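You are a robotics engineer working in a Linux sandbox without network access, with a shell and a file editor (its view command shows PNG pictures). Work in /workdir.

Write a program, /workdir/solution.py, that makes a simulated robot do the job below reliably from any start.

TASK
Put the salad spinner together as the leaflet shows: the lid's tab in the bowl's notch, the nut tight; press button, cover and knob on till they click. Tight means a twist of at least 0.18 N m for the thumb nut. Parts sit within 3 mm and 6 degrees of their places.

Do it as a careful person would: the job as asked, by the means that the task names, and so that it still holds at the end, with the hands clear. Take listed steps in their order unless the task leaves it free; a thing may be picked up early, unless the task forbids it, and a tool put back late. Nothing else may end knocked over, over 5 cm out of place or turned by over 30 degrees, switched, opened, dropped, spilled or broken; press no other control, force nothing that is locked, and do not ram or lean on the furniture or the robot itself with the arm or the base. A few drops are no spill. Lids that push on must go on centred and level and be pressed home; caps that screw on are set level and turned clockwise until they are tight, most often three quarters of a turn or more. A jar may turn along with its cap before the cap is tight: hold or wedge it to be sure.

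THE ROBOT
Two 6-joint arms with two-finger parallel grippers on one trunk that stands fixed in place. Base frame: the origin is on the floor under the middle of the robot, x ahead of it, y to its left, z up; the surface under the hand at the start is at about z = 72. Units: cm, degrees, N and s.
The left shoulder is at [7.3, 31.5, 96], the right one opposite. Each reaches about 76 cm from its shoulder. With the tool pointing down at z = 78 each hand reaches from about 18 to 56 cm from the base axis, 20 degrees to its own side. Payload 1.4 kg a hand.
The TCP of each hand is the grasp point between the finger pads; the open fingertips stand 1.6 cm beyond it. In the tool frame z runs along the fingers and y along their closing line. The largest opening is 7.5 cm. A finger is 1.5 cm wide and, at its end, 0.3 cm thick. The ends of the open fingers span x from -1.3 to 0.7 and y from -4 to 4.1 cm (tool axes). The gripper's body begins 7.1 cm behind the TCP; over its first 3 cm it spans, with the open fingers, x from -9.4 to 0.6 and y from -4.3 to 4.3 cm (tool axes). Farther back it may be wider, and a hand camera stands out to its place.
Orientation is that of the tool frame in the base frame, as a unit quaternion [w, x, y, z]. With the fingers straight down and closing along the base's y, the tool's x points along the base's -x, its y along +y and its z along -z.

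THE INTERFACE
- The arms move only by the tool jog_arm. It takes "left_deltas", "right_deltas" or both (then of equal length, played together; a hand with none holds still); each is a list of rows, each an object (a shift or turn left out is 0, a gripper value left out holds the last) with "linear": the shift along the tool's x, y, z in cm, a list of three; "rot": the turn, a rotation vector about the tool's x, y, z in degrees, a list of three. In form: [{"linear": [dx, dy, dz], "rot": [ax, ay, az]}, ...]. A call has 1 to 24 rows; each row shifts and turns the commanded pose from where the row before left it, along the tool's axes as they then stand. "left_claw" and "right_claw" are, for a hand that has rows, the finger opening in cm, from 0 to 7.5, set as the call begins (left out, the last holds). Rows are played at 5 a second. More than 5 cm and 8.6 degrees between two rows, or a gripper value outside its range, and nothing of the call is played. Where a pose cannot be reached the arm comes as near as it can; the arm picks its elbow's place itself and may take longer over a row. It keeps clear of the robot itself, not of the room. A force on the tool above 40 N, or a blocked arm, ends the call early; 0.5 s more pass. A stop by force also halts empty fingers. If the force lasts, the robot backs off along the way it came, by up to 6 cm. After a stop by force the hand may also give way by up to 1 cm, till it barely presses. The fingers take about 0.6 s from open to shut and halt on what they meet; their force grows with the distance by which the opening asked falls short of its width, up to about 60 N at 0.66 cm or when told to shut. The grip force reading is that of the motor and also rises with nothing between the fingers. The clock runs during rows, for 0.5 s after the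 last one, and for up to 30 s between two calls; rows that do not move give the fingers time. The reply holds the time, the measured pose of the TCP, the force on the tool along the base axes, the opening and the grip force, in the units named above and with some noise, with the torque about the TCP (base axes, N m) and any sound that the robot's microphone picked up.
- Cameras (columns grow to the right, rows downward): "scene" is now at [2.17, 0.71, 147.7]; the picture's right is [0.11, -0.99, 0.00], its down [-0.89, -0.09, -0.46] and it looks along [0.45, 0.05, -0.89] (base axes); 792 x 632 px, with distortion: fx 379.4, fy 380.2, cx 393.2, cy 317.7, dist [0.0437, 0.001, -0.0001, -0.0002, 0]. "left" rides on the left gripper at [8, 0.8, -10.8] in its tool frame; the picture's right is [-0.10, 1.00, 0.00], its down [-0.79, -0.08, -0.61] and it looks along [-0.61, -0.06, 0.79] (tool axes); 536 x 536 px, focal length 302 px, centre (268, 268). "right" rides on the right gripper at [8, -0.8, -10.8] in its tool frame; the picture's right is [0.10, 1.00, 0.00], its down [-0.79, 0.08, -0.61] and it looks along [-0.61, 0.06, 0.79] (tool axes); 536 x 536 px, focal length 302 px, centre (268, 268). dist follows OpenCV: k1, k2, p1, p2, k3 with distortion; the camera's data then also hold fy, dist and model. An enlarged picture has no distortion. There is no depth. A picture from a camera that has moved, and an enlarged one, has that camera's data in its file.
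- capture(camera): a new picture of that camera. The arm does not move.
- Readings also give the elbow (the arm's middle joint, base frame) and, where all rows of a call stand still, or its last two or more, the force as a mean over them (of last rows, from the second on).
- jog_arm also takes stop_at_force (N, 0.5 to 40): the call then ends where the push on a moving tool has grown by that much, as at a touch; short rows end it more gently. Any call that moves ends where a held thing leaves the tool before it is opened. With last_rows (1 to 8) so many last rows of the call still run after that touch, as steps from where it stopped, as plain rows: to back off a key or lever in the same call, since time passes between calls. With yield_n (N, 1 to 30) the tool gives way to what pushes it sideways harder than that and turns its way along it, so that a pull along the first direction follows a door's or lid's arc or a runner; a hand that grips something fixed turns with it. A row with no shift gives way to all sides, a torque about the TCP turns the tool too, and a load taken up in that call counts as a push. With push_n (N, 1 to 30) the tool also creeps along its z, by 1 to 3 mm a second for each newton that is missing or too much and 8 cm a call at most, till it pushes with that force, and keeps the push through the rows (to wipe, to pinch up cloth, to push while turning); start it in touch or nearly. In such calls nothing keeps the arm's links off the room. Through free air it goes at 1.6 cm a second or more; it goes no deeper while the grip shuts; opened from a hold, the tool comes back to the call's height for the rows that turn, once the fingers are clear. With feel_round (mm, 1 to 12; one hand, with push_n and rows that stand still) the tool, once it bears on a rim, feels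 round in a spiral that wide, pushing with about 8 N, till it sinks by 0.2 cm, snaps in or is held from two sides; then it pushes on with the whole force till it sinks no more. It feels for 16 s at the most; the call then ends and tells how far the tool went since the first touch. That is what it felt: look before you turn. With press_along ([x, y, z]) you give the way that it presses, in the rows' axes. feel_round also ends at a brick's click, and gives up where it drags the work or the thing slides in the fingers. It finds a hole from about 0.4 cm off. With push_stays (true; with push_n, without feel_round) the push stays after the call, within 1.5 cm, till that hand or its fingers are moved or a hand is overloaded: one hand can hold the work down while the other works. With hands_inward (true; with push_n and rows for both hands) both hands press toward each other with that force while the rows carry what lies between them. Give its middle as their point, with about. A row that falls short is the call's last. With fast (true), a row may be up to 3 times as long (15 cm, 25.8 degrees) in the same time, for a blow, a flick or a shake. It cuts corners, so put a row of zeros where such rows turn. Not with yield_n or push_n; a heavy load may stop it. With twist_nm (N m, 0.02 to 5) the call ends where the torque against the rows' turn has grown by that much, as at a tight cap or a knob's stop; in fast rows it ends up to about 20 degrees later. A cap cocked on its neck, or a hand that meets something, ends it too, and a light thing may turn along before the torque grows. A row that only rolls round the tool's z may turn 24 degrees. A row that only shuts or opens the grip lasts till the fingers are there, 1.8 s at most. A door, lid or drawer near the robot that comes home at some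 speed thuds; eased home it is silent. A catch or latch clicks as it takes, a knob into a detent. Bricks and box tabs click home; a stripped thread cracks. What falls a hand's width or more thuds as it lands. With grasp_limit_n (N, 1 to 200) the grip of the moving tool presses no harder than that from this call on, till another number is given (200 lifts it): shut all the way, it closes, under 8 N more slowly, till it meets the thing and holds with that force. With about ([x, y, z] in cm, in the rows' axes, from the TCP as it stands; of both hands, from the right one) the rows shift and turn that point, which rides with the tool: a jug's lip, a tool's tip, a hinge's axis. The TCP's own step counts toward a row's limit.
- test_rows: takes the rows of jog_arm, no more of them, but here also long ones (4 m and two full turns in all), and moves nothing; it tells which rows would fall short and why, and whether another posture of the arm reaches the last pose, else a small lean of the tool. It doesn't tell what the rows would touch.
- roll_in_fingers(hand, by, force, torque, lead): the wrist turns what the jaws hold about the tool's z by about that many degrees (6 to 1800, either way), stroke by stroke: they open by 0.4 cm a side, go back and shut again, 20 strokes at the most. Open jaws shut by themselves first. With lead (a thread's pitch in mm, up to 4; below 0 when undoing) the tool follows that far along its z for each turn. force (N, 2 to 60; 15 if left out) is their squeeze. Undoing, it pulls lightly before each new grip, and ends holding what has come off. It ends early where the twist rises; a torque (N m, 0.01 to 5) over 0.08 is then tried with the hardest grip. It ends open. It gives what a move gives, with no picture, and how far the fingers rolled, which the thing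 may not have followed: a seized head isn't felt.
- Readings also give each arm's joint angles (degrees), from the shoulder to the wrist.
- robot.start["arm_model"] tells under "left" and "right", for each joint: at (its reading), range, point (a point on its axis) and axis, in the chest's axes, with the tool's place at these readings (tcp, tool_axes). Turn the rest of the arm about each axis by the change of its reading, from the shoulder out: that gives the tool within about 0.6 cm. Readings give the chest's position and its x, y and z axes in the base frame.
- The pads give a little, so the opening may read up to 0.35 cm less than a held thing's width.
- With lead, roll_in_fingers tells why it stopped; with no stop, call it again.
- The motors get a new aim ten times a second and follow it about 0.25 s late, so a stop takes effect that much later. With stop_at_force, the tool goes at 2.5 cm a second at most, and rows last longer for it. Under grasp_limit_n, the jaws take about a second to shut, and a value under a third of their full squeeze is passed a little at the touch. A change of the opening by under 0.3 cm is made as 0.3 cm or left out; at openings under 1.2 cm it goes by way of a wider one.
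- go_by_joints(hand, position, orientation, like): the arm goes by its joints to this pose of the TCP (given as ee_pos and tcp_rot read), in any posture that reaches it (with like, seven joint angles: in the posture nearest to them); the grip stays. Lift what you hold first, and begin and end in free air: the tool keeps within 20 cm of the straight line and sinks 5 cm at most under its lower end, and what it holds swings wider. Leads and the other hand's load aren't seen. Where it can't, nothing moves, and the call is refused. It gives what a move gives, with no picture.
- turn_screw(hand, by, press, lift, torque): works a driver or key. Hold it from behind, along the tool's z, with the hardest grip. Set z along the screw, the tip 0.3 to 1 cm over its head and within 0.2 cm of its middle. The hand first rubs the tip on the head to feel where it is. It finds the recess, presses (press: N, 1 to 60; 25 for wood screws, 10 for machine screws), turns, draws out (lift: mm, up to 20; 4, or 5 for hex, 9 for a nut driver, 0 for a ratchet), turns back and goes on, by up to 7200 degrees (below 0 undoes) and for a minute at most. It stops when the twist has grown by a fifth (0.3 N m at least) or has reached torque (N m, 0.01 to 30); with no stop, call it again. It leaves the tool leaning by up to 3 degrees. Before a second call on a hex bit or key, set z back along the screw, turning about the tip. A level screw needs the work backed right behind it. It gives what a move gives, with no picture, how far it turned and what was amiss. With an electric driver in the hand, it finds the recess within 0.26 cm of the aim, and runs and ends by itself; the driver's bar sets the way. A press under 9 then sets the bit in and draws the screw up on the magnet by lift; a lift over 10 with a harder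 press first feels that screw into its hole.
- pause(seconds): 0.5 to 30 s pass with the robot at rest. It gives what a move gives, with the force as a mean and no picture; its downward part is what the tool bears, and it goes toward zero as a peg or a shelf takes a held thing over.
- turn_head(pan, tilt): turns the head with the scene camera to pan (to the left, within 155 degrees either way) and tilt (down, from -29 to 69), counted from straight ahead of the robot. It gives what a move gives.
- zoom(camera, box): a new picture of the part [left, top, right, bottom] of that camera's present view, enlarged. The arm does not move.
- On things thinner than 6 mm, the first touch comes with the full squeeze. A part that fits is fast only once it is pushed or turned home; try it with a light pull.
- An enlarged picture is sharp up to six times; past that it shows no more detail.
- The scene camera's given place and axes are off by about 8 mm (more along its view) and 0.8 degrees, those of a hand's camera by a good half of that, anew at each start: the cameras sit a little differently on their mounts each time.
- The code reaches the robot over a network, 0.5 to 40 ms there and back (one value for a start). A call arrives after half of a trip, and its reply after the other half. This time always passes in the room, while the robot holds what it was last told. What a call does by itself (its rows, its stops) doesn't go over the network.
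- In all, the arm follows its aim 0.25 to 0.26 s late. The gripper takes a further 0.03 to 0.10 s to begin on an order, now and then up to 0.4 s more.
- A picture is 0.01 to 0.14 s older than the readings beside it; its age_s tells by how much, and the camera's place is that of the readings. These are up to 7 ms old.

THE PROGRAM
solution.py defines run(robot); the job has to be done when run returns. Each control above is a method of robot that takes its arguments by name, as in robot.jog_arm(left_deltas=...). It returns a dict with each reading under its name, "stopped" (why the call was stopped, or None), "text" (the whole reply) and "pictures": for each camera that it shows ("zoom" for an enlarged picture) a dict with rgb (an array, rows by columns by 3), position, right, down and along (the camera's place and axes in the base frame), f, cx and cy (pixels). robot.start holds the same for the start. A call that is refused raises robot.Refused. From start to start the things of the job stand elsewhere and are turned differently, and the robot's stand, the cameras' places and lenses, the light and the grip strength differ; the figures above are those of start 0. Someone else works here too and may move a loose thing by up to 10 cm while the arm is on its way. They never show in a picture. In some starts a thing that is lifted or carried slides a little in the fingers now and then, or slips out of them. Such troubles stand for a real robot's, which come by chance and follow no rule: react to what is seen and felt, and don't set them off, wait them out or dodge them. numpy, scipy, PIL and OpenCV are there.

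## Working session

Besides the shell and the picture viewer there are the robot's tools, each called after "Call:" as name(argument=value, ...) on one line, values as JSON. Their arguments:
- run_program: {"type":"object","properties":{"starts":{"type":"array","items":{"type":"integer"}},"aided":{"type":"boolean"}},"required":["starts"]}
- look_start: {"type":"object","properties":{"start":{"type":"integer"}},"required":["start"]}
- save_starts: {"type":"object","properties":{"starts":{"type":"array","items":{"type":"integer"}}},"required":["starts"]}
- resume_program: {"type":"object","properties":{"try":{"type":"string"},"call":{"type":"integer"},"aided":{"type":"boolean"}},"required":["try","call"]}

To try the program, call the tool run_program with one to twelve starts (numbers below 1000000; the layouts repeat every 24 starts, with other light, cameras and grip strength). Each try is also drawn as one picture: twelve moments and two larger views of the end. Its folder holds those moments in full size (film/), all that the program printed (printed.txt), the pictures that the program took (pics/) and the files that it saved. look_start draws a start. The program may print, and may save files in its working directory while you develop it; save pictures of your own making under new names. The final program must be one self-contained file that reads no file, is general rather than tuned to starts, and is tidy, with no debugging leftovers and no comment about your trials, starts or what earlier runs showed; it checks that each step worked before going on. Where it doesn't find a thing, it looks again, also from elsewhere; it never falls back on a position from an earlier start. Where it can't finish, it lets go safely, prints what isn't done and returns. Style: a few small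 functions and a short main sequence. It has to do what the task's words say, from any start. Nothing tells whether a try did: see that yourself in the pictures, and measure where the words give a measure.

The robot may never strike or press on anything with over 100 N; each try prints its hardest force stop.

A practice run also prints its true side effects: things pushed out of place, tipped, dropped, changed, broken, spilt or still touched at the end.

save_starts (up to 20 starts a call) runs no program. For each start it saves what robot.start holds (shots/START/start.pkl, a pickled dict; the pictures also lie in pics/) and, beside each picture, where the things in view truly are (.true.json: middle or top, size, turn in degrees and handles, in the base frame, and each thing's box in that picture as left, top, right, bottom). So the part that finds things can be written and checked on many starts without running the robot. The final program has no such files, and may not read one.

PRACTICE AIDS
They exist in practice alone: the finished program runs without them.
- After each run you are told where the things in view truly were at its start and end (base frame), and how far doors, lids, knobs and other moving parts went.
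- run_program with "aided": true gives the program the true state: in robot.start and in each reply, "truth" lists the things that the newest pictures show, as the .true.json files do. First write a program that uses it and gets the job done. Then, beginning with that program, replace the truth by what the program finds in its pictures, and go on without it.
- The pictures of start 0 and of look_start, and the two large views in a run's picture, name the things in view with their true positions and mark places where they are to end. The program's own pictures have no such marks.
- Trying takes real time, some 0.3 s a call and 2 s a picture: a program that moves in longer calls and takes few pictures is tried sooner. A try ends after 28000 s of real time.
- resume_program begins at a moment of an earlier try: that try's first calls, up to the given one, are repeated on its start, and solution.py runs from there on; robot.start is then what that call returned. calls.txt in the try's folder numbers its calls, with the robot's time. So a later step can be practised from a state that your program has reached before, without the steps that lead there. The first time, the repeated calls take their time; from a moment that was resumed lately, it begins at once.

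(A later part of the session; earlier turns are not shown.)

```bash
cd /workdir && cat src/arm.py
```

```text
# ---------------------------------------------------------------- cameras and arms

class Mishap(Exception):
    """A step went wrong and may be tried again."""


class Camera:
    def __init__(self, robot, name, picture):
        self.robot, self.name = robot, name
        self.f, self.centre = picture['f'], np.array([picture['cx'], picture['cy']])
        self.size = np.array(picture['rgb'].shape[1::-1])

    def look(self, place, points, margin):
        """The view from this pose, enlarged on the points with a margin in cm."""
        points = np.reshape(apply(inv(place), points), (-1, 3))
        depth = np.maximum(points[:, 2:], 3)
        uv, pad = points[:, :2] / depth * self.f + self.centre, margin * self.f / depth
        low, high = np.clip((uv - pad).min(0), 0, self.size), np.clip((uv + pad).max(0), 0, self.size)
        half = self.size * np.clip(((high - low) / self.size).max(), 1 / 6, 0.99) / 2
        middle = np.clip((low + high) / 2, half, self.size - half)
        box = [int(round(v)) for v in np.r_[middle - half, middle + half]]
        return View(self.robot.zoom(camera=self.name, box=box)['pictures']['zoom'], place)


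class Head:
    """The scene camera, turned to the table once and for all. Its frame, made level, is the world's."""

    def __init__(self, robot):
        robot.turn_head(pan=0, tilt=57)
        picture = robot.capture(camera='scene')['pictures']['scene']
        self.camera, self.pose = Camera(robot, 'scene', picture), camera_pose(picture)

    def look(self, points, margin):
        return self.camera.look(self.pose, points, margin)


class Arm:
    """One arm. It learns how its joints' readings are off, and by how much friction leaves them behind their aims."""
    JERK = np.array([0.25, 0.15, 0.3, 0.15, 0.12, 0.12])
    STIFFNESS = np.array([80.0, 80.0, 80.0, 10.0, 10.0, 10.0])
    SUBSETS = [np.array([(k >> j) & 1 for j in range(6)], bool) for k in range(1, 64)]

    def __init__(self, robot, side):
        self.robot, self.side = robot, side
        self.camera = Camera(robot, side, robot.start['pictures'][side])
        self.offsets, self.shim, self.learnt = np.zeros(9), np.eye(4), np.zeros((2, 6))
        self.doubt = np.diag(np.square([1.5, 1.0, 1.5, 3.0, 2.5, 2.0, 1.5, 1.5, 0.6]))
        self.move, self.load, self.held, self.clarity, self.clicked = None, None, None, 0.0, False
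        self.shut = self.parked = False
        self.read(robot.start)
        self.aim = self.pose
        self.lens = inv(self.pose) @ camera_pose(robot.start['pictures'][side])

    # ------------------------------------------------------------ where it is

    def place(self, q):
        return self.shim @ pose(self.offsets[6:]) @ forward(self.side, q + self.offsets[:6])

    def joints(self, T):
        return inverse(self.side, pose(-self.offsets[6:]) @ inv(self.shim) @ T) - self.offsets[:6]

    def radial(self):
        """Turns the arm's axes (outward, sideways, up) into those of the base."""
        return rot([0, 0, self.q[0]])

    def jacobian(self, point=(0, 0, 0), q=None):
        """Shift of a tool point, and turn, per degree of each joint, in the arm's axes."""
        q = self.q if q is None else q
        slopes = np.array([twist(self.place(q), self.place(q + 0.1 * e), point) * 10 for e in np.eye(6)])
        return (slopes.reshape(6, 2, 3) @ rot([0, 0, q[0]])).reshape(6, 6).T

    def error(self, target, point=(0, 0, 0)):
        """The way to the target for a tool point, in the arm's axes."""
        return (twist(self.pose, target, point).reshape(2, 3) @ self.radial()).ravel()

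    def read(self, reply):
        """The joint angles are rounded; the reading of the tool's position refines them."""
        a, s = reply[self.side + '_joint angles'], SIDE[self.side]
        q = np.array([-s * a[0], a[1], a[3] - 90, a[4] - 90, s * (a[5] - 90), s * a[6]])
        p = forward(self.side, q)[:3, 3]
        J = np.array([forward(self.side, q + 0.1 * e)[:3, 3] - p for e in np.eye(6)]).T * 10
        self.q = q + J.T @ np.linalg.solve(J @ J.T + 0.1 * np.eye(3), reply[self.side + '_ee_pos'] - p)
        self.pose = self.place(self.q)
        self.opening, self.torque = reply[self.side + '_grip_width'], reply[self.side + '_moment'][2]
        self.clicked |= 'snap' in reply.get('heard', '')

    def learn(self, seen, known):
        """Correct the offsets from a thing of known pose as the hand camera shows it; its turn about the upright is left out."""
        relative = inv(self.pose) @ seen
        self.unpin()
        seen = self.pose @ relative
        J = np.c_[np.kron(np.eye(2), self.radial()) @ self.jacobian(relative[:3, 3]), np.eye(6)[:, :3]][:5]
        error = np.r_[known[:3, 3] - seen[:3, 3], np.degrees(np.cross(seen[:3, 2], known[:3, 2]))[:2]]
        self.doubt += np.diag(np.square([0.15] * 6 + [0.05] * 3))
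        gain = self.doubt @ J.T @ np.linalg.inv(J @ self.doubt @ J.T + np.diag(np.square([0.1, 0.1, 0.1, 0.2, 0.2])))
        self.offsets += gain @ error
        self.doubt -= gain @ J @ self.doubt
        self.pose = self.place(self.q)
        self.pin(self.pose @ relative, known @ turn(z=yaw_of(inv(known) @ self.pose @ relative)))
        dbg('   learn', self.side, 'error', error, 'offsets', self.offsets)

    def pin(self, seen, known):
        """Shift the arm's idea of its pose so that, hereabouts, what it sees agrees with what is known."""
        self.shim = known @ inv(seen) @ self.shim
        self.pose = self.place(self.q)

    def unpin(self):
        self.pin(self.shim, np.eye(4))

    def look(self, points, margin):
        return self.camera.look(self.pose @ self.lens, points, margin)

    def blocker(self, margin=0.08):
        return hand_shape(self.opening, margin), self.pose

    # ------------------------------------------------------------ orders to the motors

    def finish(self, reply):
        self.read(reply)
        self.parked = False
        dbg_reply(self, reply)
        if reply['stopped']:
            self.aim = forward(self.side, self.q)
            raise Mishap('the %s arm %s' % (self.side, reply['stopped']))

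    def send(self, q):
        """Aim the joints at these angles in one hop."""
        q, s = np.clip(q, LOW, HIGH), SIDE[self.side]
        T = forward(self.side, q)
        try:
            reply = self.robot.go_by_joints(hand=self.side, position=T[:3, 3].tolist(),
                                            orientation=np.roll(Rotation.from_matrix(T[:3, :3]).as_quat(), 1).tolist(),
                                            like=np.array([-s * q[0], q[1], 0, q[2] + 90, q[3] + 90, s * q[4] + 90, s * q[5]]).tolist())
        except self.robot.Refused:
            dbg('   REFUSED', q)
            return self.play([q])
        self.aim = T
        self.finish(reply)

    def play(self, aims, **stops):
        """Pass smoothly through the joint aims."""
        rows = []
        for q in aims:
            T = forward(self.side, q)
            step = inv(self.aim) @ T
            shift, spin = step[:3, 3], rotvec(step)
            n = int(max(np.linalg.norm(shift) / 4.5, np.linalg.norm(spin) / 8)) + 1
            rows += [{'linear': (rot(-spin * k / n) @ shift / n).tolist(), 'rot': (spin / n).tolist()} for k in range(n)]
            self.aim = T
        for k in range(0, len(rows), 24):
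            self.finish(self.robot.jog_arm(**{self.side + '_deltas': rows[k:k + 24]}, **stops))

    def grip(self, opening, force=40):
        orders = {self.side + '_deltas': [{'linear': [0, 0, 0]}] * (4 if opening else 7), self.side + '_claw': float(min(opening, 7.5))}
        self.shut = not opening
        self.finish(self.robot.jog_arm(grasp_limit_n=force, **orders))

    # ------------------------------------------------------------ moving against friction

    def lags(self, q=None):
        """How far rising and falling joints stay behind their aims."""
        shoulder = max((self.q if q is None else q)[1], 0)
        return self.learnt + [[0.3, 0.55 + 0.02 * shoulder, 0.85, 1.1, 0.9, 0.8], [-0.3, -0.95 - 0.027 * shoulder, -1.15, -1.15, -0.9, -0.8]]

    def lead(self, motion, q=None):
        """The lag to expect in joints that move by this much; a joint at rest is aimed at mid-play."""
        rising, falling = self.lags(q)
        return (rising + falling) / 2 + np.clip(motion / 0.03, -1, 1) * (rising - falling) / 2

    def note_lag(self, aim, motion, went):
        """Learn from where the joints came to rest: one that did not stir needs more."""
        stuck = went * np.sign(motion) < 0.04
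        for way, known, learnt in zip((1, -1), self.lags(), self.learnt):
            excess = aim - self.q - known
            learnt += np.where(stuck, way * np.clip(way * excess + 0.06, 0.06, 0.3), np.clip(0.5 * excess, -0.6, 0.6)) * (way * motion > 0.02)
        self.learnt = np.clip(self.learnt, -1.5, 1.5)

    def relax(self):
        self.send(self.q + self.lead(np.zeros(6)))

    def step(self, motion, free=True):
        """Move the joints by a little. Their lag is learnt only in free air."""
        before, aim = self.q, self.q + motion + self.lead(motion)
        self.send(aim)
        if free:
            self.note_lag(aim, motion, self.q - before)
        dbg('      step', motion, 'went', self.q - before, 'lag', aim - self.q, level=2)

    def nudge(self, target, tolerance, point=(0, 0, 0), free=True):
        """One step toward the target by the steadiest joints that will do. Gives whether any was worth while."""
        error, J = self.error(target, point) / tolerance, self.jacobian(point) / np.reshape(tolerance, (6, 1))
        choices = []
        for use in self.SUBSETS:
            motion = np.zeros(6)
            motion[use] = np.linalg.solve(J[:, use].T @ J[:, use] + 0.02 * np.eye(use.sum()), J[:, use].T @ error)
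            choices.append((np.sum((J @ motion - error) ** 2) + np.sum((J * self.JERK * use) ** 2), motion))
        cost, motion = min(choices, key=first)
        if cost < error @ error - 0.3:
            self.step(motion, free)
        return cost < error @ error - 0.3

    def settle(self, target, tolerance, point=(0, 0, 0), tries=6):
        """Bring a tool point within the tolerance (arm's axes) of the target."""
        for _ in range(tries):
            if np.any(np.abs(self.error(target, point)) > tolerance):
                self.nudge(target, tolerance, point)

    def slide(self, target, point=(0, 0, 0), free=True):
        """To the target along a straight line, piece by piece."""
        start, way = self.pose, twist(self.pose, target, point)
        n = int(np.linalg.norm(way[:3]) / 1.5) + 1
        for k in range(1, n + 1):
            self.nudge(nudged(start, way * k / n, apply(start, point)), (0.1, 0.1, 0.2, 1.5, 1.5, 1.5), point, free)

    def touch_down(self, target):
        """Straight down toward the target, till something bears the load."""
        reach = 0.6
        while reach < 1.3 and self.pose[2, 3] > target[2, 3]:
            height = self.pose[2, 3]
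            self.nudge(rise(height - reach - target[2, 3]) @ target, (0.2, 0.2, 0.1, 2, 2, 2), free=False)
            reach = 0.6 if height - self.pose[2, 3] > 0.25 else reach + 0.4

    def lifted(self, q, point, height, outward=0.0):
        """The joint angles that raise a tool point by the shoulder and the wrist's pitch alone."""
        goal = apply(self.place(q), point) + rot([0, 0, q[0]]) @ [outward, 0, height]
        for _ in range(3):
            way = (goal - apply(self.place(q), point)) @ rot([0, 0, q[0]])
            q = q + np.eye(6)[:, [1, 3]] @ np.linalg.solve(self.jacobian(point, q)[np.ix_([0, 2], [1, 3])], way[[0, 2]])
        return q

    def peck(self, gap, depth, point, sweep=True):
        """Down by the shoulder alone, whose arc is sure. If held up past the gap, sweep outward."""
        start, aim = apply(self.pose, point)[2], self.q + self.lead(np.eye(6)[1])
        rising, falling = self.lags()
        aim[1] += 0.5 * gap
        for _ in range(7):
            aim[1] += 0.3
            self.send(aim)
            sunk = start - apply(self.pose, point)[2]
            dbg('      peck', sunk, 'lag', aim - self.q, level=2)
            if sunk > depth:
                break
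            if sweep and sunk > gap - 0.15 and aim[1] - self.q[1] > rising[1] + 0.45:
                aim[3] = min(aim[3], self.q[3] + falling[3]) - 0.25

    def bearing(self, q, force, point, motion=None):
        """The aim so far past these joint angles that a tool point bears down with the force."""
        torques = -self.jacobian(point, q)[2] * np.degrees(0.01) * force
        lead = self.lead(torques * [0, 1, 1, 1, 0, 0] if motion is None else motion, q)
        return q + lead + np.degrees(torques / self.STIFFNESS)

    def screw(self, path, force, torque, rate=1):
        """Follow the path while bearing down: smoothly till the twist grows, then step by step. Gives whether it reached the torque."""
        aims = [self.bearing(q, force, TIP, motion / 10) for q, motion in zip(path, np.gradient(path, axis=0))]
        self.send(aims[0])
        try:
            self.play(aims[1::rate], twist_nm=0.15)
        except Mishap:
            for aim in aims[np.abs(path - self.q)[:, 5].argmin():]:
                self.send(aim)
                dbg('     turn', self.q[5], self.opening, 'M', self.torque)
                if self.torque > torque:
                    return True
        return False

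    def arc(self, centre):
        """The joint angles that take the leaning hand clockwise about its fingertips, in small even steps, as far as it reaches."""
        path = self.joints(np.array([hand_pose(centre, heading, 45) @ pose(-TIP) for heading in np.arange(120, -121, -0.5)]))
        path = path[((path > STEADY + 10) & (path < HIGH - 10)).all(1)]
        length = np.cumsum(np.abs(np.diff(path, axis=0, prepend=path[:1]) / [4, 4, 2.4, 4, 4, 4]).max(1))
        return path[np.unique(length.astype(int), return_index=True)[1]]

    def go(self, *targets):
        """Through the poses in turn, by joint steps of some 3 cm."""
        q, aims, motion = self.q, [], np.zeros(6)
        for T in targets:
            goal = np.clip(self.joints(T), LOW, HIGH)
            way = twist(self.place(q), self.place(goal))
            length = max(np.linalg.norm(way[:3]), np.linalg.norm(way[3:]) / 2.2)
            if length > 0.05:
                n, motion = int(length / 3) + 2, goal - q
                shares = (1 - np.cos(np.arange(1, n + 1) * np.pi / n)) / 4 + np.arange(1, n + 1) / n / 2
                aims += [q + motion * share + self.lead(motion, q + motion * share) for share in shares]
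                q = goal
        if aims:
            self.play(aims[:-1])
            self.send(aims[-1])
            self.learnt = self.learnt * 0.5
            motion = motion * (np.abs(motion) > 1.5)
            self.note_lag(aims[-1], motion, motion)
```

```bash
cd /workdir && cat src/kin.py src/models.py src/parts.py src/plan.py
```

```text
import functools

import cv2
import numpy as np
from scipy.spatial.transform import Rotation

UP = np.array([0.0, 0.0, 1.0])
SIDE = {'left': 1.0, 'right': -1.0}
LOW = np.array([-140.0, -85.0, -72.0, -175.0, -85.0, -115.0])
HIGH = np.array([140.0, 115.0, 82.0, -5.0, 85.0, 115.0])
STEADY = np.array([-140.0, -85.0, -50.0, -175.0, -85.0, -115.0])
FLIP = np.diag([-1.0, 1.0, -1.0])


def unit(v):
    v = np.asarray(v, float)
    return v / np.maximum(np.linalg.norm(v, axis=-1, keepdims=True), 1e-12)


def rot(degrees):
    """Rotation matrix of a rotation vector in degrees."""
    return cv2.Rodrigues(np.radians(np.asarray(degrees, float)))[0]


def rotvec(R):
    return np.degrees(Rotation.from_matrix(R[:3, :3]).as_rotvec())


def pose(p=(0, 0, 0), R=None):
    T = np.eye(4)
    T[:3, 3] = p
    if R is not None:
        T[:3, :3] = R
    return T


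def turn(x=0.0, y=0.0, z=0.0):
    return pose(R=rot([x, y, z]))


def inv(T):
    return pose(-T[:3, :3].T @ T[:3, 3], T[:3, :3].T)


def apply(T, points):
    return np.asarray(points, float) @ T[:3, :3].T + T[:3, 3]


def wrap(angle, period=360.0):
    return (angle + period / 2) % period - period / 2


def forward(side, q):
    """Tool pose for the joint angles (yaw, shoulder, elbow, pitch, swing, roll)."""
    T = pose([6, 30 * SIDE[side], 96]) @ turn(z=q[0]) @ pose([2, 0, 0]) @ turn(y=q[1])
    T = T @ pose([0, 0, 26.4]) @ turn(y=q[2]) @ pose([24.5, 0, 6]) @ turn(y=q[3])
    return T @ pose([0, 0, -7.4]) @ turn(x=q[4]) @ turn(z=q[5]) @ pose([-4.4, 0, -16.63], FLIP)


def inverse(side, T):
    """Joint angles for a tool pose, or for many; beyond reach the elbow comes out past its limit."""
    R = T[..., :3, :3] @ FLIP
    x, y, z = np.moveaxis(T[..., :3, 3] + R @ [4.4, 0, 16.63] - [6, 30 * SIDE[side], 96], -1, 0)
    yaw = np.arctan2(y, x)
    c, s = np.cos(yaw)[..., None], np.sin(yaw)[..., None]
    ahead, across = c * R[..., 0, :] + s * R[..., 1, :], c * R[..., 1, :] - s * R[..., 0, :]
    pitch = np.arctan2(ahead[..., 2], R[..., 2, 2])
    swing, roll = np.arcsin(np.clip(-across[..., 2], -1, 1)), np.arctan2(across[..., 0], across[..., 1])
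    r, h = np.hypot(x, y) - 2 + 7.4 * np.sin(pitch), z + 7.4 * np.cos(pitch)
    fore = np.hypot(24.5, 6)
    bend = np.arccos(np.clip((r * r + h * h - 26.4 ** 2 - fore ** 2) / (2 * 26.4 * fore), -1, 1))
    shoulder = np.arctan2(r, h) - np.arctan2(fore * np.sin(bend), 26.4 + fore * np.cos(bend))
    elbow = bend - np.arctan2(24.5, 6)
    return np.degrees(np.stack([yaw, shoulder, elbow, pitch - shoulder - elbow, swing, roll], -1))


def hand_pose(p, heading, lean):
    """Tool pose whose fingers lean from straight down toward the heading."""
    return pose(p, rot([0, 0, heading]) @ rot([0, -lean, 0]) @ FLIP)


def rise(height):
    return pose([0, 0, height])


def twist(A, B, point=(0, 0, 0)):
    """Shift of a point, and turn, in base axes, that take pose A to pose B."""
    return np.r_[apply(B, point) - apply(A, point), rotvec(B[:3, :3] @ A[:3, :3].T)]


def tilt(T):
    return np.degrees(np.arccos(np.clip(T[2, 2], -1, 1)))


def yaw_of(T):
    return np.degrees(np.arctan2(T[1, 0] - T[0, 1], T[0, 0] + T[1, 1]))


def first(item):
    return item[0]


# ---------------------------------------------------------------- the parts, in cm

TIP = np.array([0.2, 0, 1.44])
FINGER = np.array([[[-8.5, 0.18, -7.0], [0.82, 0.18, -7.0], [0.82, 3.0, -7.0], [-8.5, 2.6, -7.0]],
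                   [[-4.5, 0.18, -3.0], [0.82, 0.18, -3.5], [0.82, 1.43, -3.5], [-4.5, 1.06, -3.0]],
                   [[-1.59, 0.0, 0.3], [0.79, 0.0, -1.45], [0.79, 0.61, -1.45], [-1.59, 0.35, 0.3]],
                   [[-0.48, 0.0, 1.43], [0.57, 0.0, 1.44], [0.57, 0.27, 1.44], [-0.48, 0.27, 1.43]]])


def fingertips(opening):
    """The ends of both fingers in the tool frame, as the hand camera sees them."""
    one = FINGER[1:] + [0, opening / 2, 0]
    shape = Shape(one, one[:, ::-1] * [1, -1, 1])
    root = (shape.ends[:, :, 2] < -2.9).all(1)
    shape.normals[root], shape.sharp[root] = 0, False
    return shape


def hand_shape(opening, margin):
    """Fingers, body and camera of a hand, for what they hide."""
    one = FINGER + [0, opening / 2, 0] + margin * np.array([[-1, -1, 1], [1, -1, 1], [1, 1, 1], [-1, 1, 1]])
    return Shape(one, one[:, ::-1] * [1, -1, 1], prism(oblong(10, 9), -26, -7.1, at=(-4.4, 0)))


def crank_outline():
    arc = circle(0.7, 24)
    half = np.concatenate([[5.9, 0.27] + arc[:7], [[1.4, 1.4]], [-0.7, 0.7] + arc[6:13]])
    return np.concatenate([half, half[::-1] * [1, -1]])


def plug(outline, z, at=(0, 0), depth=0.2):
    """The mouth of a hole at this height."""
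    return prism(outline, *sorted((z - depth, z)), at=at)


AXLE, BOSS, PIN = (3.456, 0), (-6.0, 0), (5.5, 0)
SHAFT = [lathe((0.77, 0), (0.77, 2.45), (0.62, 2.6)), prism(oblong(0.79, 0.79), 2.6, 4.0)]
SHAPES = {
    'bowl': Shape(lathe((8.03, 0), (8.03, 0.37), (9.49, 9.93), (7.6, 1.8), (7.1, 0.9), (6.2, 0.45), (0.01, 0.4), n=72),
                  lathe((1.4, 0.55), (1.4, 1.05)), lathe((0.5, 1.05), (0.5, 2.35), (0.1, 2.75), n=24),
                  np.array([[[-1.27, y, 8.97], [0, y, 7.34], [1.27, y, 8.97]] for y in (-9.43, -9.46)])),
    'basket': Shape(lathe((7.06, 0), (8.25, 6.52), (8.45, 6.52), (8.45, 7.39), (7.99, 7.39), (7.99, 6.52), (6.7, 1.8),
                          (6.3, 0.9), (5.5, 0.3), (0.01, 0.1), n=72), lathe((1.3, 0.3), (1.3, 1.08)), plug(circle(0.56), 1.08)),
    'drive plate': Shape(lathe((8.45, -0.3), (8.45, 0), n=72), *SHAFT,
                         *[apply(turn(z=45 * k), prism(oblong(6.58, 0.16), 0, 0.13, at=(4.49, 0))) for k in range(8)]),
    'lid': Shape(lathe((9.7, -0.4), (9.7, 0), n=72), plug(circle(1.22), 0), lathe((0.9, 0), (0.9, 0.85), at=AXLE),
                 lathe((0.38, 0.85), (0.38, 5.38), (0.29, 5.48), at=AXLE, n=24),
                 lathe((1.5, 0), (1.5, 1.4), at=BOSS), plug(circle(1.2), 1.4, BOSS),
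                 *[prism(oblong(2.36, 0.2), 0, 0.32, at=(x, y)) for x in (-0.4, 4.23) for y in (-3.11, 3.11)],
                 prism(oblong(2.0, 1.15), -0.8, 0, at=(0, -9.5))),
    'bush': Shape(lathe((1.15, 0), (1.15, 0.6)), lathe((1.6, 0.6), (1.6, 1.4)), plug(circle(0.853), 1.4),
                  plug(circle(0.853), 0, depth=-0.2)),
    'small gear': Shape(prism(cog(12, [(0.88, 0.155), (1.12, 0.125), (1.323, 0.054)]), 0, 0.9), lathe((0.88, 0.9), (0.88, 1.7)),
                        plug(oblong(0.886, 0.886), 1.7), plug(oblong(0.886, 0.886), 0, depth=-0.2)),
    'large gear': Shape(prism(cog(24, [(1.997, 0.154), (2.25, 0.124), (2.443, 0.053)], 7.5), 0, 0.9), lathe((1.02, 0.9), (1.02, 2.6)),
                        prism(oblong(1.4, 1.4), 2.6, 3.5), plug(circle(0.443, 24), 3.5), plug(circle(0.443, 24), 0, depth=-0.2)),
    'button': Shape(lathe((0.85, 0), (1.0, 0.15), (1.0, 1.42)), lathe((1.4, 1.42), (1.4, 2.31), (0.7, 2.48), (0.01, 2.5))),
    'cover': Shape(loft((oblong(8.7, 5.8, 1.13), 0), (oblong(8.7, 5.8, 1.13), 2.9), (oblong(8.1, 5.2, 0.83), 3.2)),
                   plug(circle(1.12), 3.2, (1.41, 0)), plug(oblong(8.2, 5.3, 0.88), 0, depth=-0.2)),
    'crank': Shape(prism(crank_outline(), 0, 0.9), plug(oblong(1.5, 1.5), 0.9), plug(oblong(1.5, 1.5), 0, depth=-0.2),
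                   lathe((0.4, 0.9), (0.4, 2.48), (0.28, 2.6), at=PIN, n=24)),
    'nut': Shape(lathe((1.31, 0), (1.31, 1.2), (1.11, 1.5)), plug(circle(0.45, 24), 0, depth=-0.2)),
    'knob': Shape(lathe((1.09, 0), (1.09, 1.8), (1.245, 2.6), (1.095, 3.1), (0.57, 3.3)), plug(circle(0.55, 24), 0, depth=-0.2)),
}


TABLE, BOARD, THREAD = 72.0, 72.8, 0.75
# Windows of hue, saturation and brightness (as a multiple of the picture's median).
COLOURS = {'white': ((-99, 199), (-1, 55), (1.12, 9)), 'black': ((-99, 199), (-1, 100), (0, 0.58)),
           'green': ((35, 68), (100, 999), (0.3, 9)), 'yellow': ((17.5, 30), (165, 999), (0.4, 9)),
           'orange': ((7, 16.5), (172, 999), (0.5, 9)), 'red': ((-8, 6), (140, 999), (0.4, 9))}
SPOKES = {'drive plate': 8, 'small gear': 12, 'large gear': 24}
# Turns after which a part looks nearly, but not quite, the same.
TWINS = {'drive plate': (0, 45), 'lid': (0, -8, 8), 'small gear': (0, 30, 60), 'large gear': range(0, 90, 15), 'cover': (0, 180)}
ROUND = range(0, 360, 15)


class Part:
    """What is known of a part.

    blob: core radius, outer radius and height of its patch of colour; period: the turn that leaves it unchanged (0 if round);
    leaning, lying: the tilts at which it may be found on an edge or on its side;
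    holds: (point where the fingertips may cross it, headings of the hand, width), best first;
    mate, seat: the part that carries it, and its origin in that part's frame;
    gates: heights over the seat where it must be centred, and how well;
    drop: how far over the seat it may be let go."""

    def __init__(self, name, colour=None, blob=None, period=0, leaning=(), lying=(), holds=(), mate=None, seat=None, gates=(), drop=0.1, play=0):
        self.name, self.shape, self.colour, self.blob = name, SHAPES[name], colour, blob
        self.period, self.leaning, self.lying = period, leaning, lying
        self.mate, self.seat, self.gates, self.drop, self.play = mate, seat, gates, drop, play
        self.big = self.shape.radius > 6
        self.pose, self.placed, self.fast, self.tight = None, False, False, False
        grips = [(pose(point) @ hand_pose((0, 0, 0), heading, lean) @ pose(UP * np.interp(abs(lean), (45, 65, 115, 135), (0, 0.55, 0.55, 0.1)) - TIP),
                  width, 0.6 * rank) for rank, (points, headings, width) in enumerate(holds)
                 for point, heading in zip(np.broadcast_to(points, (len(headings), 3)), headings) for lean in range(-180, 180, 5)]
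        if name == 'knob':
            grips += [(pose(self.shape.middle) @ turn(z=spin) @ turn(x=side) @ hand_pose((0, 0, 1), 0, 0), 3.3, 0.6)
                      for spin in range(0, 360, 10) for side in (90, -90)]
        self.grips = [np.array(column) for column in zip(*grips)]

    def attitudes(self):
        """The ways it may be turned as it lies about."""
        spins = np.arange(3) * 120 / SPOKES[self.name] if self.name in SPOKES else np.arange(0, self.period or 1, 15)
        flat = [turn(y=angle) @ turn(z=spin) for angle in ([0] if self.big else [0, 180]) for spin in spins]
        leaning = [turn(z=a) @ turn(y=angle) @ turn(z=spin - a) for angle in self.leaning
                   for a in range(0, 360, 60 if angle < 25 else 30) for spin in spins]
        lying = [turn(z=a) @ turn(y=angle) @ turn(z=spin) for angle in self.lying
                 for a in range(0, 360, 30) for spin in (spins if self.period < 360 else (0, 90, 180, 270))]
        return flat + leaning + lying

    def odds(self, T):
        """Parts mostly stand upright."""
        return 1.0 if tilt(T) < 4 or self.name == 'knob' else 0.85 if self.name == 'crank' and tilt(T) > 40 else 0.96


def make_parts():
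    """The parts in the leaflet's order."""
    rim = [[apply(turn(z=a), (0, y, z)) for a in ROUND for y in (8.22, -8.22)] for z in (6.45, 6.7)]
    parts = [
        Part('bowl'),
        Part('basket', 'green', (7.0, 15.0, 4.0), holds=[(points, np.repeat(ROUND, 2), 0.46) for points in rim],
             mate='bowl', seat=(0, 0, 0.9), gates=[(9.0, 0.5), (1.9, 0.15)], drop=1.3),
        Part('drive plate', 'white', (7.0, 13.0, 1.7), 90,
             holds=[((0, 0, 1.0), ROUND, 1.54), ((0, 0, 1.7), ROUND, 1.54), ((0, 0, 2.9), ROUND, 0.8)],
             mate='bowl', seat=(0, 0, 8.72), gates=[(2.3, 0.25), (0.8, 0.12)], drop=0.2),
        Part('lid', 'white', (8.0, 14.0, 1.8), 360,
             holds=[((*AXLE, 2.0), ROUND, 0.76), ((*AXLE, 3.2), ROUND, 0.76), ((*BOSS, 0.5), ROUND, 3.0)],
             mate='bowl', seat=(0, 0, 10.29), gates=[(3.0, 0.25), (0.8, 0.12)], drop=0.2),
        Part('bush', 'black', (1.7, 3.5, 1.2), 0, (20, 40), (90,), [((0, 0, 0.7), ROUND, 3.2), ((0, 0, 0.95), ROUND, 3.2)],
             mate='lid', seat=(0, 0, -0.6), gates=[(3.05, 0.12), (1.65, 0.1)], drop=0.3),
        Part('small gear', 'yellow', (1.3, 3.0, 1.2), 90, (20, 38), (90, 70, 112),
             [((0, 0, 0.42), ROUND, 2.6), ((0, 0, 0.6), ROUND, 2.6), ((0, 0, 1.15), ROUND, 1.76)],
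             mate='drive plate', seat=(0, 0, 2.45), gates=[(1.55, 0.04)], drop=0.3, play=10),
        Part('large gear', 'orange', (2.5, 5.0, 1.5), 90, (17,), (120,), [((0, 0, 1.4), ROUND, 2.04), ((0, 0, 1.9), ROUND, 2.04)],
             mate='lid', seat=(*AXLE, 0.85), gates=[(4.63, 0.06), (1.1, 0.1)], drop=0.2, play=3),
        Part('button', 'red', (1.6, 3.5, 1.6), 0, (30, 100), (73,), [((0, 0, 1.85), ROUND, 2.8)],
             mate='lid', seat=(*BOSS, 0.02), gates=[(1.38, 0.1)], drop=0.3),
        Part('cover', 'green', (4.0, 8.0, 2.5), 360, (9,), (90,), [((0, 0, 1.5), (0, 180), 5.8), ((0, 0, 2.1), (0, 180), 5.8)],
             mate='lid', seat=(AXLE[0] - 1.41, 0, 0), gates=[(5.5, 0.4), (2.6, 0.2), (1.75, 0.1), (0.6, 0.06)], drop=0.12),
        Part('crank', 'white', (2.2, 6.0, 1.2), 360, (18,), (90, 163), [((*PIN, 1.2), ROUND, 0.8), ((*PIN, 1.5), ROUND, 0.8), ((0.6, 0, 0.45), (0, 180), 2.8)],
             mate='large gear', seat=(0, 0, 2.6), gates=[(2.05, 0.15), (0.9, 0.04)], drop=0.05, play=6),
        Part('nut', 'black', (1.5, 3.5, 1.2), 0, (18, 35), (90,), [((0, 0, 0.45), ROUND, 2.6), ((0, 0, 0.7), ROUND, 2.6)],
             mate='lid', seat=(*AXLE, 4.37 + THREAD), gates=[(0.4, 0.06)], drop=0.05),
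        Part('knob', 'green', (1.6, 3.8, 1.7), 0, (60, 110), (86,), [((0, 0, 1.2), ROUND, 2.4), ((0, 0, 1.8), ROUND, 2.4)],
             mate='crank', seat=(*PIN, 0.9), gates=[(1.7, 0.08)], drop=0.6)]
    return {part.name: part for part in parts}


# ---------------------------------------------------------------- choosing how to take a part

def solids(things):
    """Each loft of the (shape, pose, wall) things as a box with round corners; with a wall, as a tube."""
    frames, sizes = [], []
    for shape, T, wall in things:
        for points in (piece.reshape(-1, 3) for piece in shape.lofts):
            middle, half = (points.max(0) + points.min(0)) / 2, np.ptp(points, axis=0) / 2
            corner = (half[:2].sum() - np.abs(points - middle)[:, :2].sum(1).max()) / (2 - np.sqrt(2))
            frames.append(inv(T @ pose(middle)))
            sizes.append([*half, min(corner, *half[:2]), wall or 99])
    return np.array(frames), np.array(sizes)


@functools.cache
def hand_points(opening):
    """Points on the hand and on its camera's line of sight, each with the room it needs."""
    shares = np.r_[0:2:0.2, 2:3.01:0.125]
    rings = np.array([np.interp(shares, range(4), column) for column in FINGER.reshape(4, -1).T]).T.reshape(-1, 4, 3)
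    one = np.concatenate([rings[:, a] + (rings[:, b] - rings[:, a]) * s for a, b in ((0, 1), (3, 2)) for s in np.linspace(0, 1, 4)])
    one = np.c_[one + [0, opening / 2, 0], 0.1 + 0.1 * np.maximum(-one[:, 2], 0)]
    body = [[x, y, z, 1.5] for x in (-9.4, -6, -2.7, 0.6) for y in (-4.3, -1.5, 1.5, 4.3) for z in (-7.5, -11, -15)]
    camera = [[8.5, 0, -11.4, 3.1], [4, 0, -10.5, 2.0], *([8 * s, 0, -10.8 * s, 0.2] for s in (0.35, 0.5, 0.65, 0.8))]
    return np.concatenate([one, one * [1, -1, 1, 1], body, camera])


def room(T, hand, obstacles, floor):
    """How far the hand, in this pose, stays clear of the obstacles and of the floor."""
    points, need = apply(T, hand[:, :3]), hand[:, 3]
    frames, sizes = obstacles
    near = np.linalg.norm(frames[:, :3] @ T[:, 3], axis=1) < np.linalg.norm(sizes[:, :3], axis=1) + 20
    frames, sizes = frames[near], sizes[near, None]
    d = np.abs(points @ frames[:, :3, :3].transpose(0, 2, 1) + frames[:, None, :3, 3]) - sizes[..., :3]
    flat = d[..., :2] + sizes[..., 3:4]
    side = np.linalg.norm(np.maximum(flat, 0), axis=2) + np.minimum(flat.max(2), 0) - sizes[..., 3]
    side = np.maximum(side, -side - sizes[..., 4])
    distance = np.hypot(np.maximum(side, 0), np.maximum(d[..., 2], 0)) + np.minimum(np.maximum(side, d[..., 2]), 0)
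    ground = points[:, 2] - np.where(need > 1.4, BOARD, floor)
    return (np.minimum(distance.min(0, initial=99), ground) - need).min()


def awkwardness(arm, T):
    """What it costs to hold the tool in these poses; endless near the joints' limits."""
    q, slope = arm.joints(T), T[..., 2, 2]
    cost = (q[..., 4] / 45) ** 2 + (q[..., 5] / 65) ** 2 + (np.maximum(-30 - q[..., 2], 0) / 16) ** 2 + 9 * np.maximum(0.8 + slope, 0) ** 2
    return np.where(((q > LOW + 6) & (q < HIGH - 6)).all(-1) & (slope < -0.3), cost, np.inf)


def cheapest(costs, limit):
    """The indices of the costs under the limit, cheapest first."""
    under = np.nonzero(costs < limit)
    return np.transpose(under)[np.argsort(costs[under])]


def free_spots(view, part, others):
    """For either side and the middle, a place near the robot where the table looks bare and even."""
    spots, reach = [], part.shape.radius + 1.5
    disc = np.concatenate([np.c_[circle(r, 30), np.zeros(30)] for r in np.linspace(0.3, reach, 8)])
    for wish in ((35, 25), (35, 0), (35, -25)):
        places = np.mgrid[-5:13:1.5, -13:13.1:1.5, :1].reshape(3, -1).T + [*wish, BOARD]
        colours = np.log(view.sample(view.project(places[:, None] + disc)[0]) + 10)
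        colours -= 0.7 * colours.mean(2, keepdims=True)
        uneven = np.linalg.norm(colours - np.median(colours, axis=1, keepdims=True), axis=2).max(1)
        gaps = np.min([np.linalg.norm((places - apply(other.pose, other.shape.middle))[:, :2], axis=1) - other.shape.radius for other in others], axis=0)
        costs = 30 * np.maximum(uneven - 0.1, 0) + np.linalg.norm(places[:, :2] - wish, axis=1) / 8 + np.maximum(reach + 5 - gaps, 0) / 2
        spots.append((costs.min(), places[costs.argmin()]))
    return [spot for cost, spot in spots if cost < max(3, min(spots, key=first)[0] + 0.5)]


class Move:
    """A way to take a part from its start to a goal: to its seat if it goes home, else to a spot on the table."""

    def __init__(self, cost, arm, grip, width, start, goal, home):
        self.cost, self.arm, self.grip, self.width = cost, arm, grip, width
        self.start, self.goal, self.home = start, goal, home

    def gripping(self):
        return max(self.width - 0.6, 0.1) < self.arm.opening < self.width + 0.6


class Planner:
    """Chooses the least awkward way to move a part, with room for the hand at both ends."""

    def __init__(self, arms, part, seats, obstacles):
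        self.arms, self.part, self.seats, self.obstacles = arms, part, np.array(seats), obstacles
        self.grips, self.widths, self.ranks = part.grips
        self.around, self.known = solids(obstacles), {}
        self.seating = 1.6 * self.holding(self.seats[:, None] @ self.grips)

    def holding(self, poses):
        return np.array([awkwardness(arm, poses) for arm in self.arms])

    def squeeze(self, T, opening, things, floor):
        """What it costs that the hand has little room."""
        gap = room(T, hand_points(min(opening, 7.5)), things, floor)
        return np.inf if gap < 0 else 3 * max(0.15 - gap, 0)

    def taking(self, start):
        """The squeeze, by grip, of taking the part from this pose."""
        things = solids(self.obstacles + [(self.part.shape, start, None)] * (self.part.name != 'basket'))
        on_edge = min(abs(tilt(start) - flat) for flat in (0, 180, *self.part.lying)) > 4
        floor = apply(start, self.part.shape.points)[:, 2].min() + 0.6 * on_edge
        return lambda k: self.squeeze(start @ self.grips[k], self.widths[k] + 1.4, things, floor)

    def leaving(self, a, k):
        """The cost of the best seat for this arm and grip, and that seat."""
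        best = np.inf, None
        for s, in cheapest(self.seating[a, :, k], self.seating[a, :, k].min() + 1):
            T = rise(self.part.drop) @ self.seats[s] @ self.grips[k]
            key = (np.round(T, 2) + 0.0).tobytes(), self.widths[k]
                self.known[key] = 0 if self.part.name == 'basket' else self.squeeze(T, self.widths[k] + 0.7, self.around, TABLE)
            best = min(best, (self.seating[a, s, k] + self.known[key], self.seats[s]), key=first)
        return best

    def direct(self, start, limit=np.inf):
        """The best move from the start to a seat, or None if it would cost more than the limit."""
        costs, taking, best = self.holding(start @ self.grips) + self.ranks, self.taking(start), None
        bounds = costs + self.seating.min(1)
        for a, k in cheapest(bounds, limit):
            if bounds[a, k] >= limit:
                break
            cost, seat = self.leaving(a, k)
            if cost + costs[a, k] < limit and (cost := cost + costs[a, k] + taking(k)) < limit:
                limit, best = cost, Move(cost, self.arms[a], self.grips[k], self.widths[k], start, seat, True)
        return best

    def detour(self, start, spots, limit):
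        """The best move to one of the spots, counting what is left to do from there."""
        part, taking, best, seen = self.part, self.taking(start), None, set()
        costs = self.holding(start @ self.grips) + self.ranks
        for k in np.nonzero(costs.min(0) < limit)[0]:
            costs[:, k] += taking(k)
        usable = np.nonzero(costs.min(0) < limit)[0]
        hands = np.array([hand_pose(spot + 2 * UP, heading, lean) for spot in spots for heading in ROUND for lean in range(-50, 51, 10)])
        turns = hands[:, None, :3, :3] @ self.grips[usable, :3, :3].transpose(0, 2, 1)
        tilts = np.degrees(np.arccos(np.clip(turns[..., 2, 2], -1, 1)))
        rests = np.where(tilts < 45, 0, part.lying[0] if part.lying and part.period < 360 else 0)
        slack = abs(tilts - np.where(rests, 85, 0))
        bounds = costs[:, None, usable] + self.holding(hands)[..., None] + 1.5 + np.where(slack < 21, (slack / 14) ** 2, np.inf)
        headings = np.degrees(np.where(rests, np.arctan2(turns[..., 1, 2], turns[..., 0, 2]), np.arctan2(turns[..., 1, 0], turns[..., 0, 0])))
        kinds = np.round(headings % np.where(rests, 360, part.period or 1) / 20)
        for a, h, u in cheapest(bounds, limit):
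            kind, k = (*hands[h, :2, 3], rests[h, u], kinds[h, u]), usable[u]
            if bounds[a, h, u] >= limit or kind in seen:
                continue
            goal = resting(part, pose(R=turns[h, u]), *hands[h, :2, 3], BOARD)
            cost = bounds[a, h, u] + self.squeeze(goal @ self.grips[k], self.widths[k] + 1.2, self.around, BOARD)
            if cost < limit:
                seen.add(kind)
                settled = pose(R=rot(unit(np.cross(UP, goal[:3, 2])) * (rests[h, u] - tilts[h, u]))) @ goal
                later = self.direct(resting(part, settled, *hands[h, :2, 3], BOARD), min(limit - cost, 7))
                cost += later.cost if later else 7 + rests[h, u] / 60
            if cost < limit:
                limit, best = cost, Move(cost, self.arms[a], self.grips[k], self.widths[k], start, goal, False)
        return best
```

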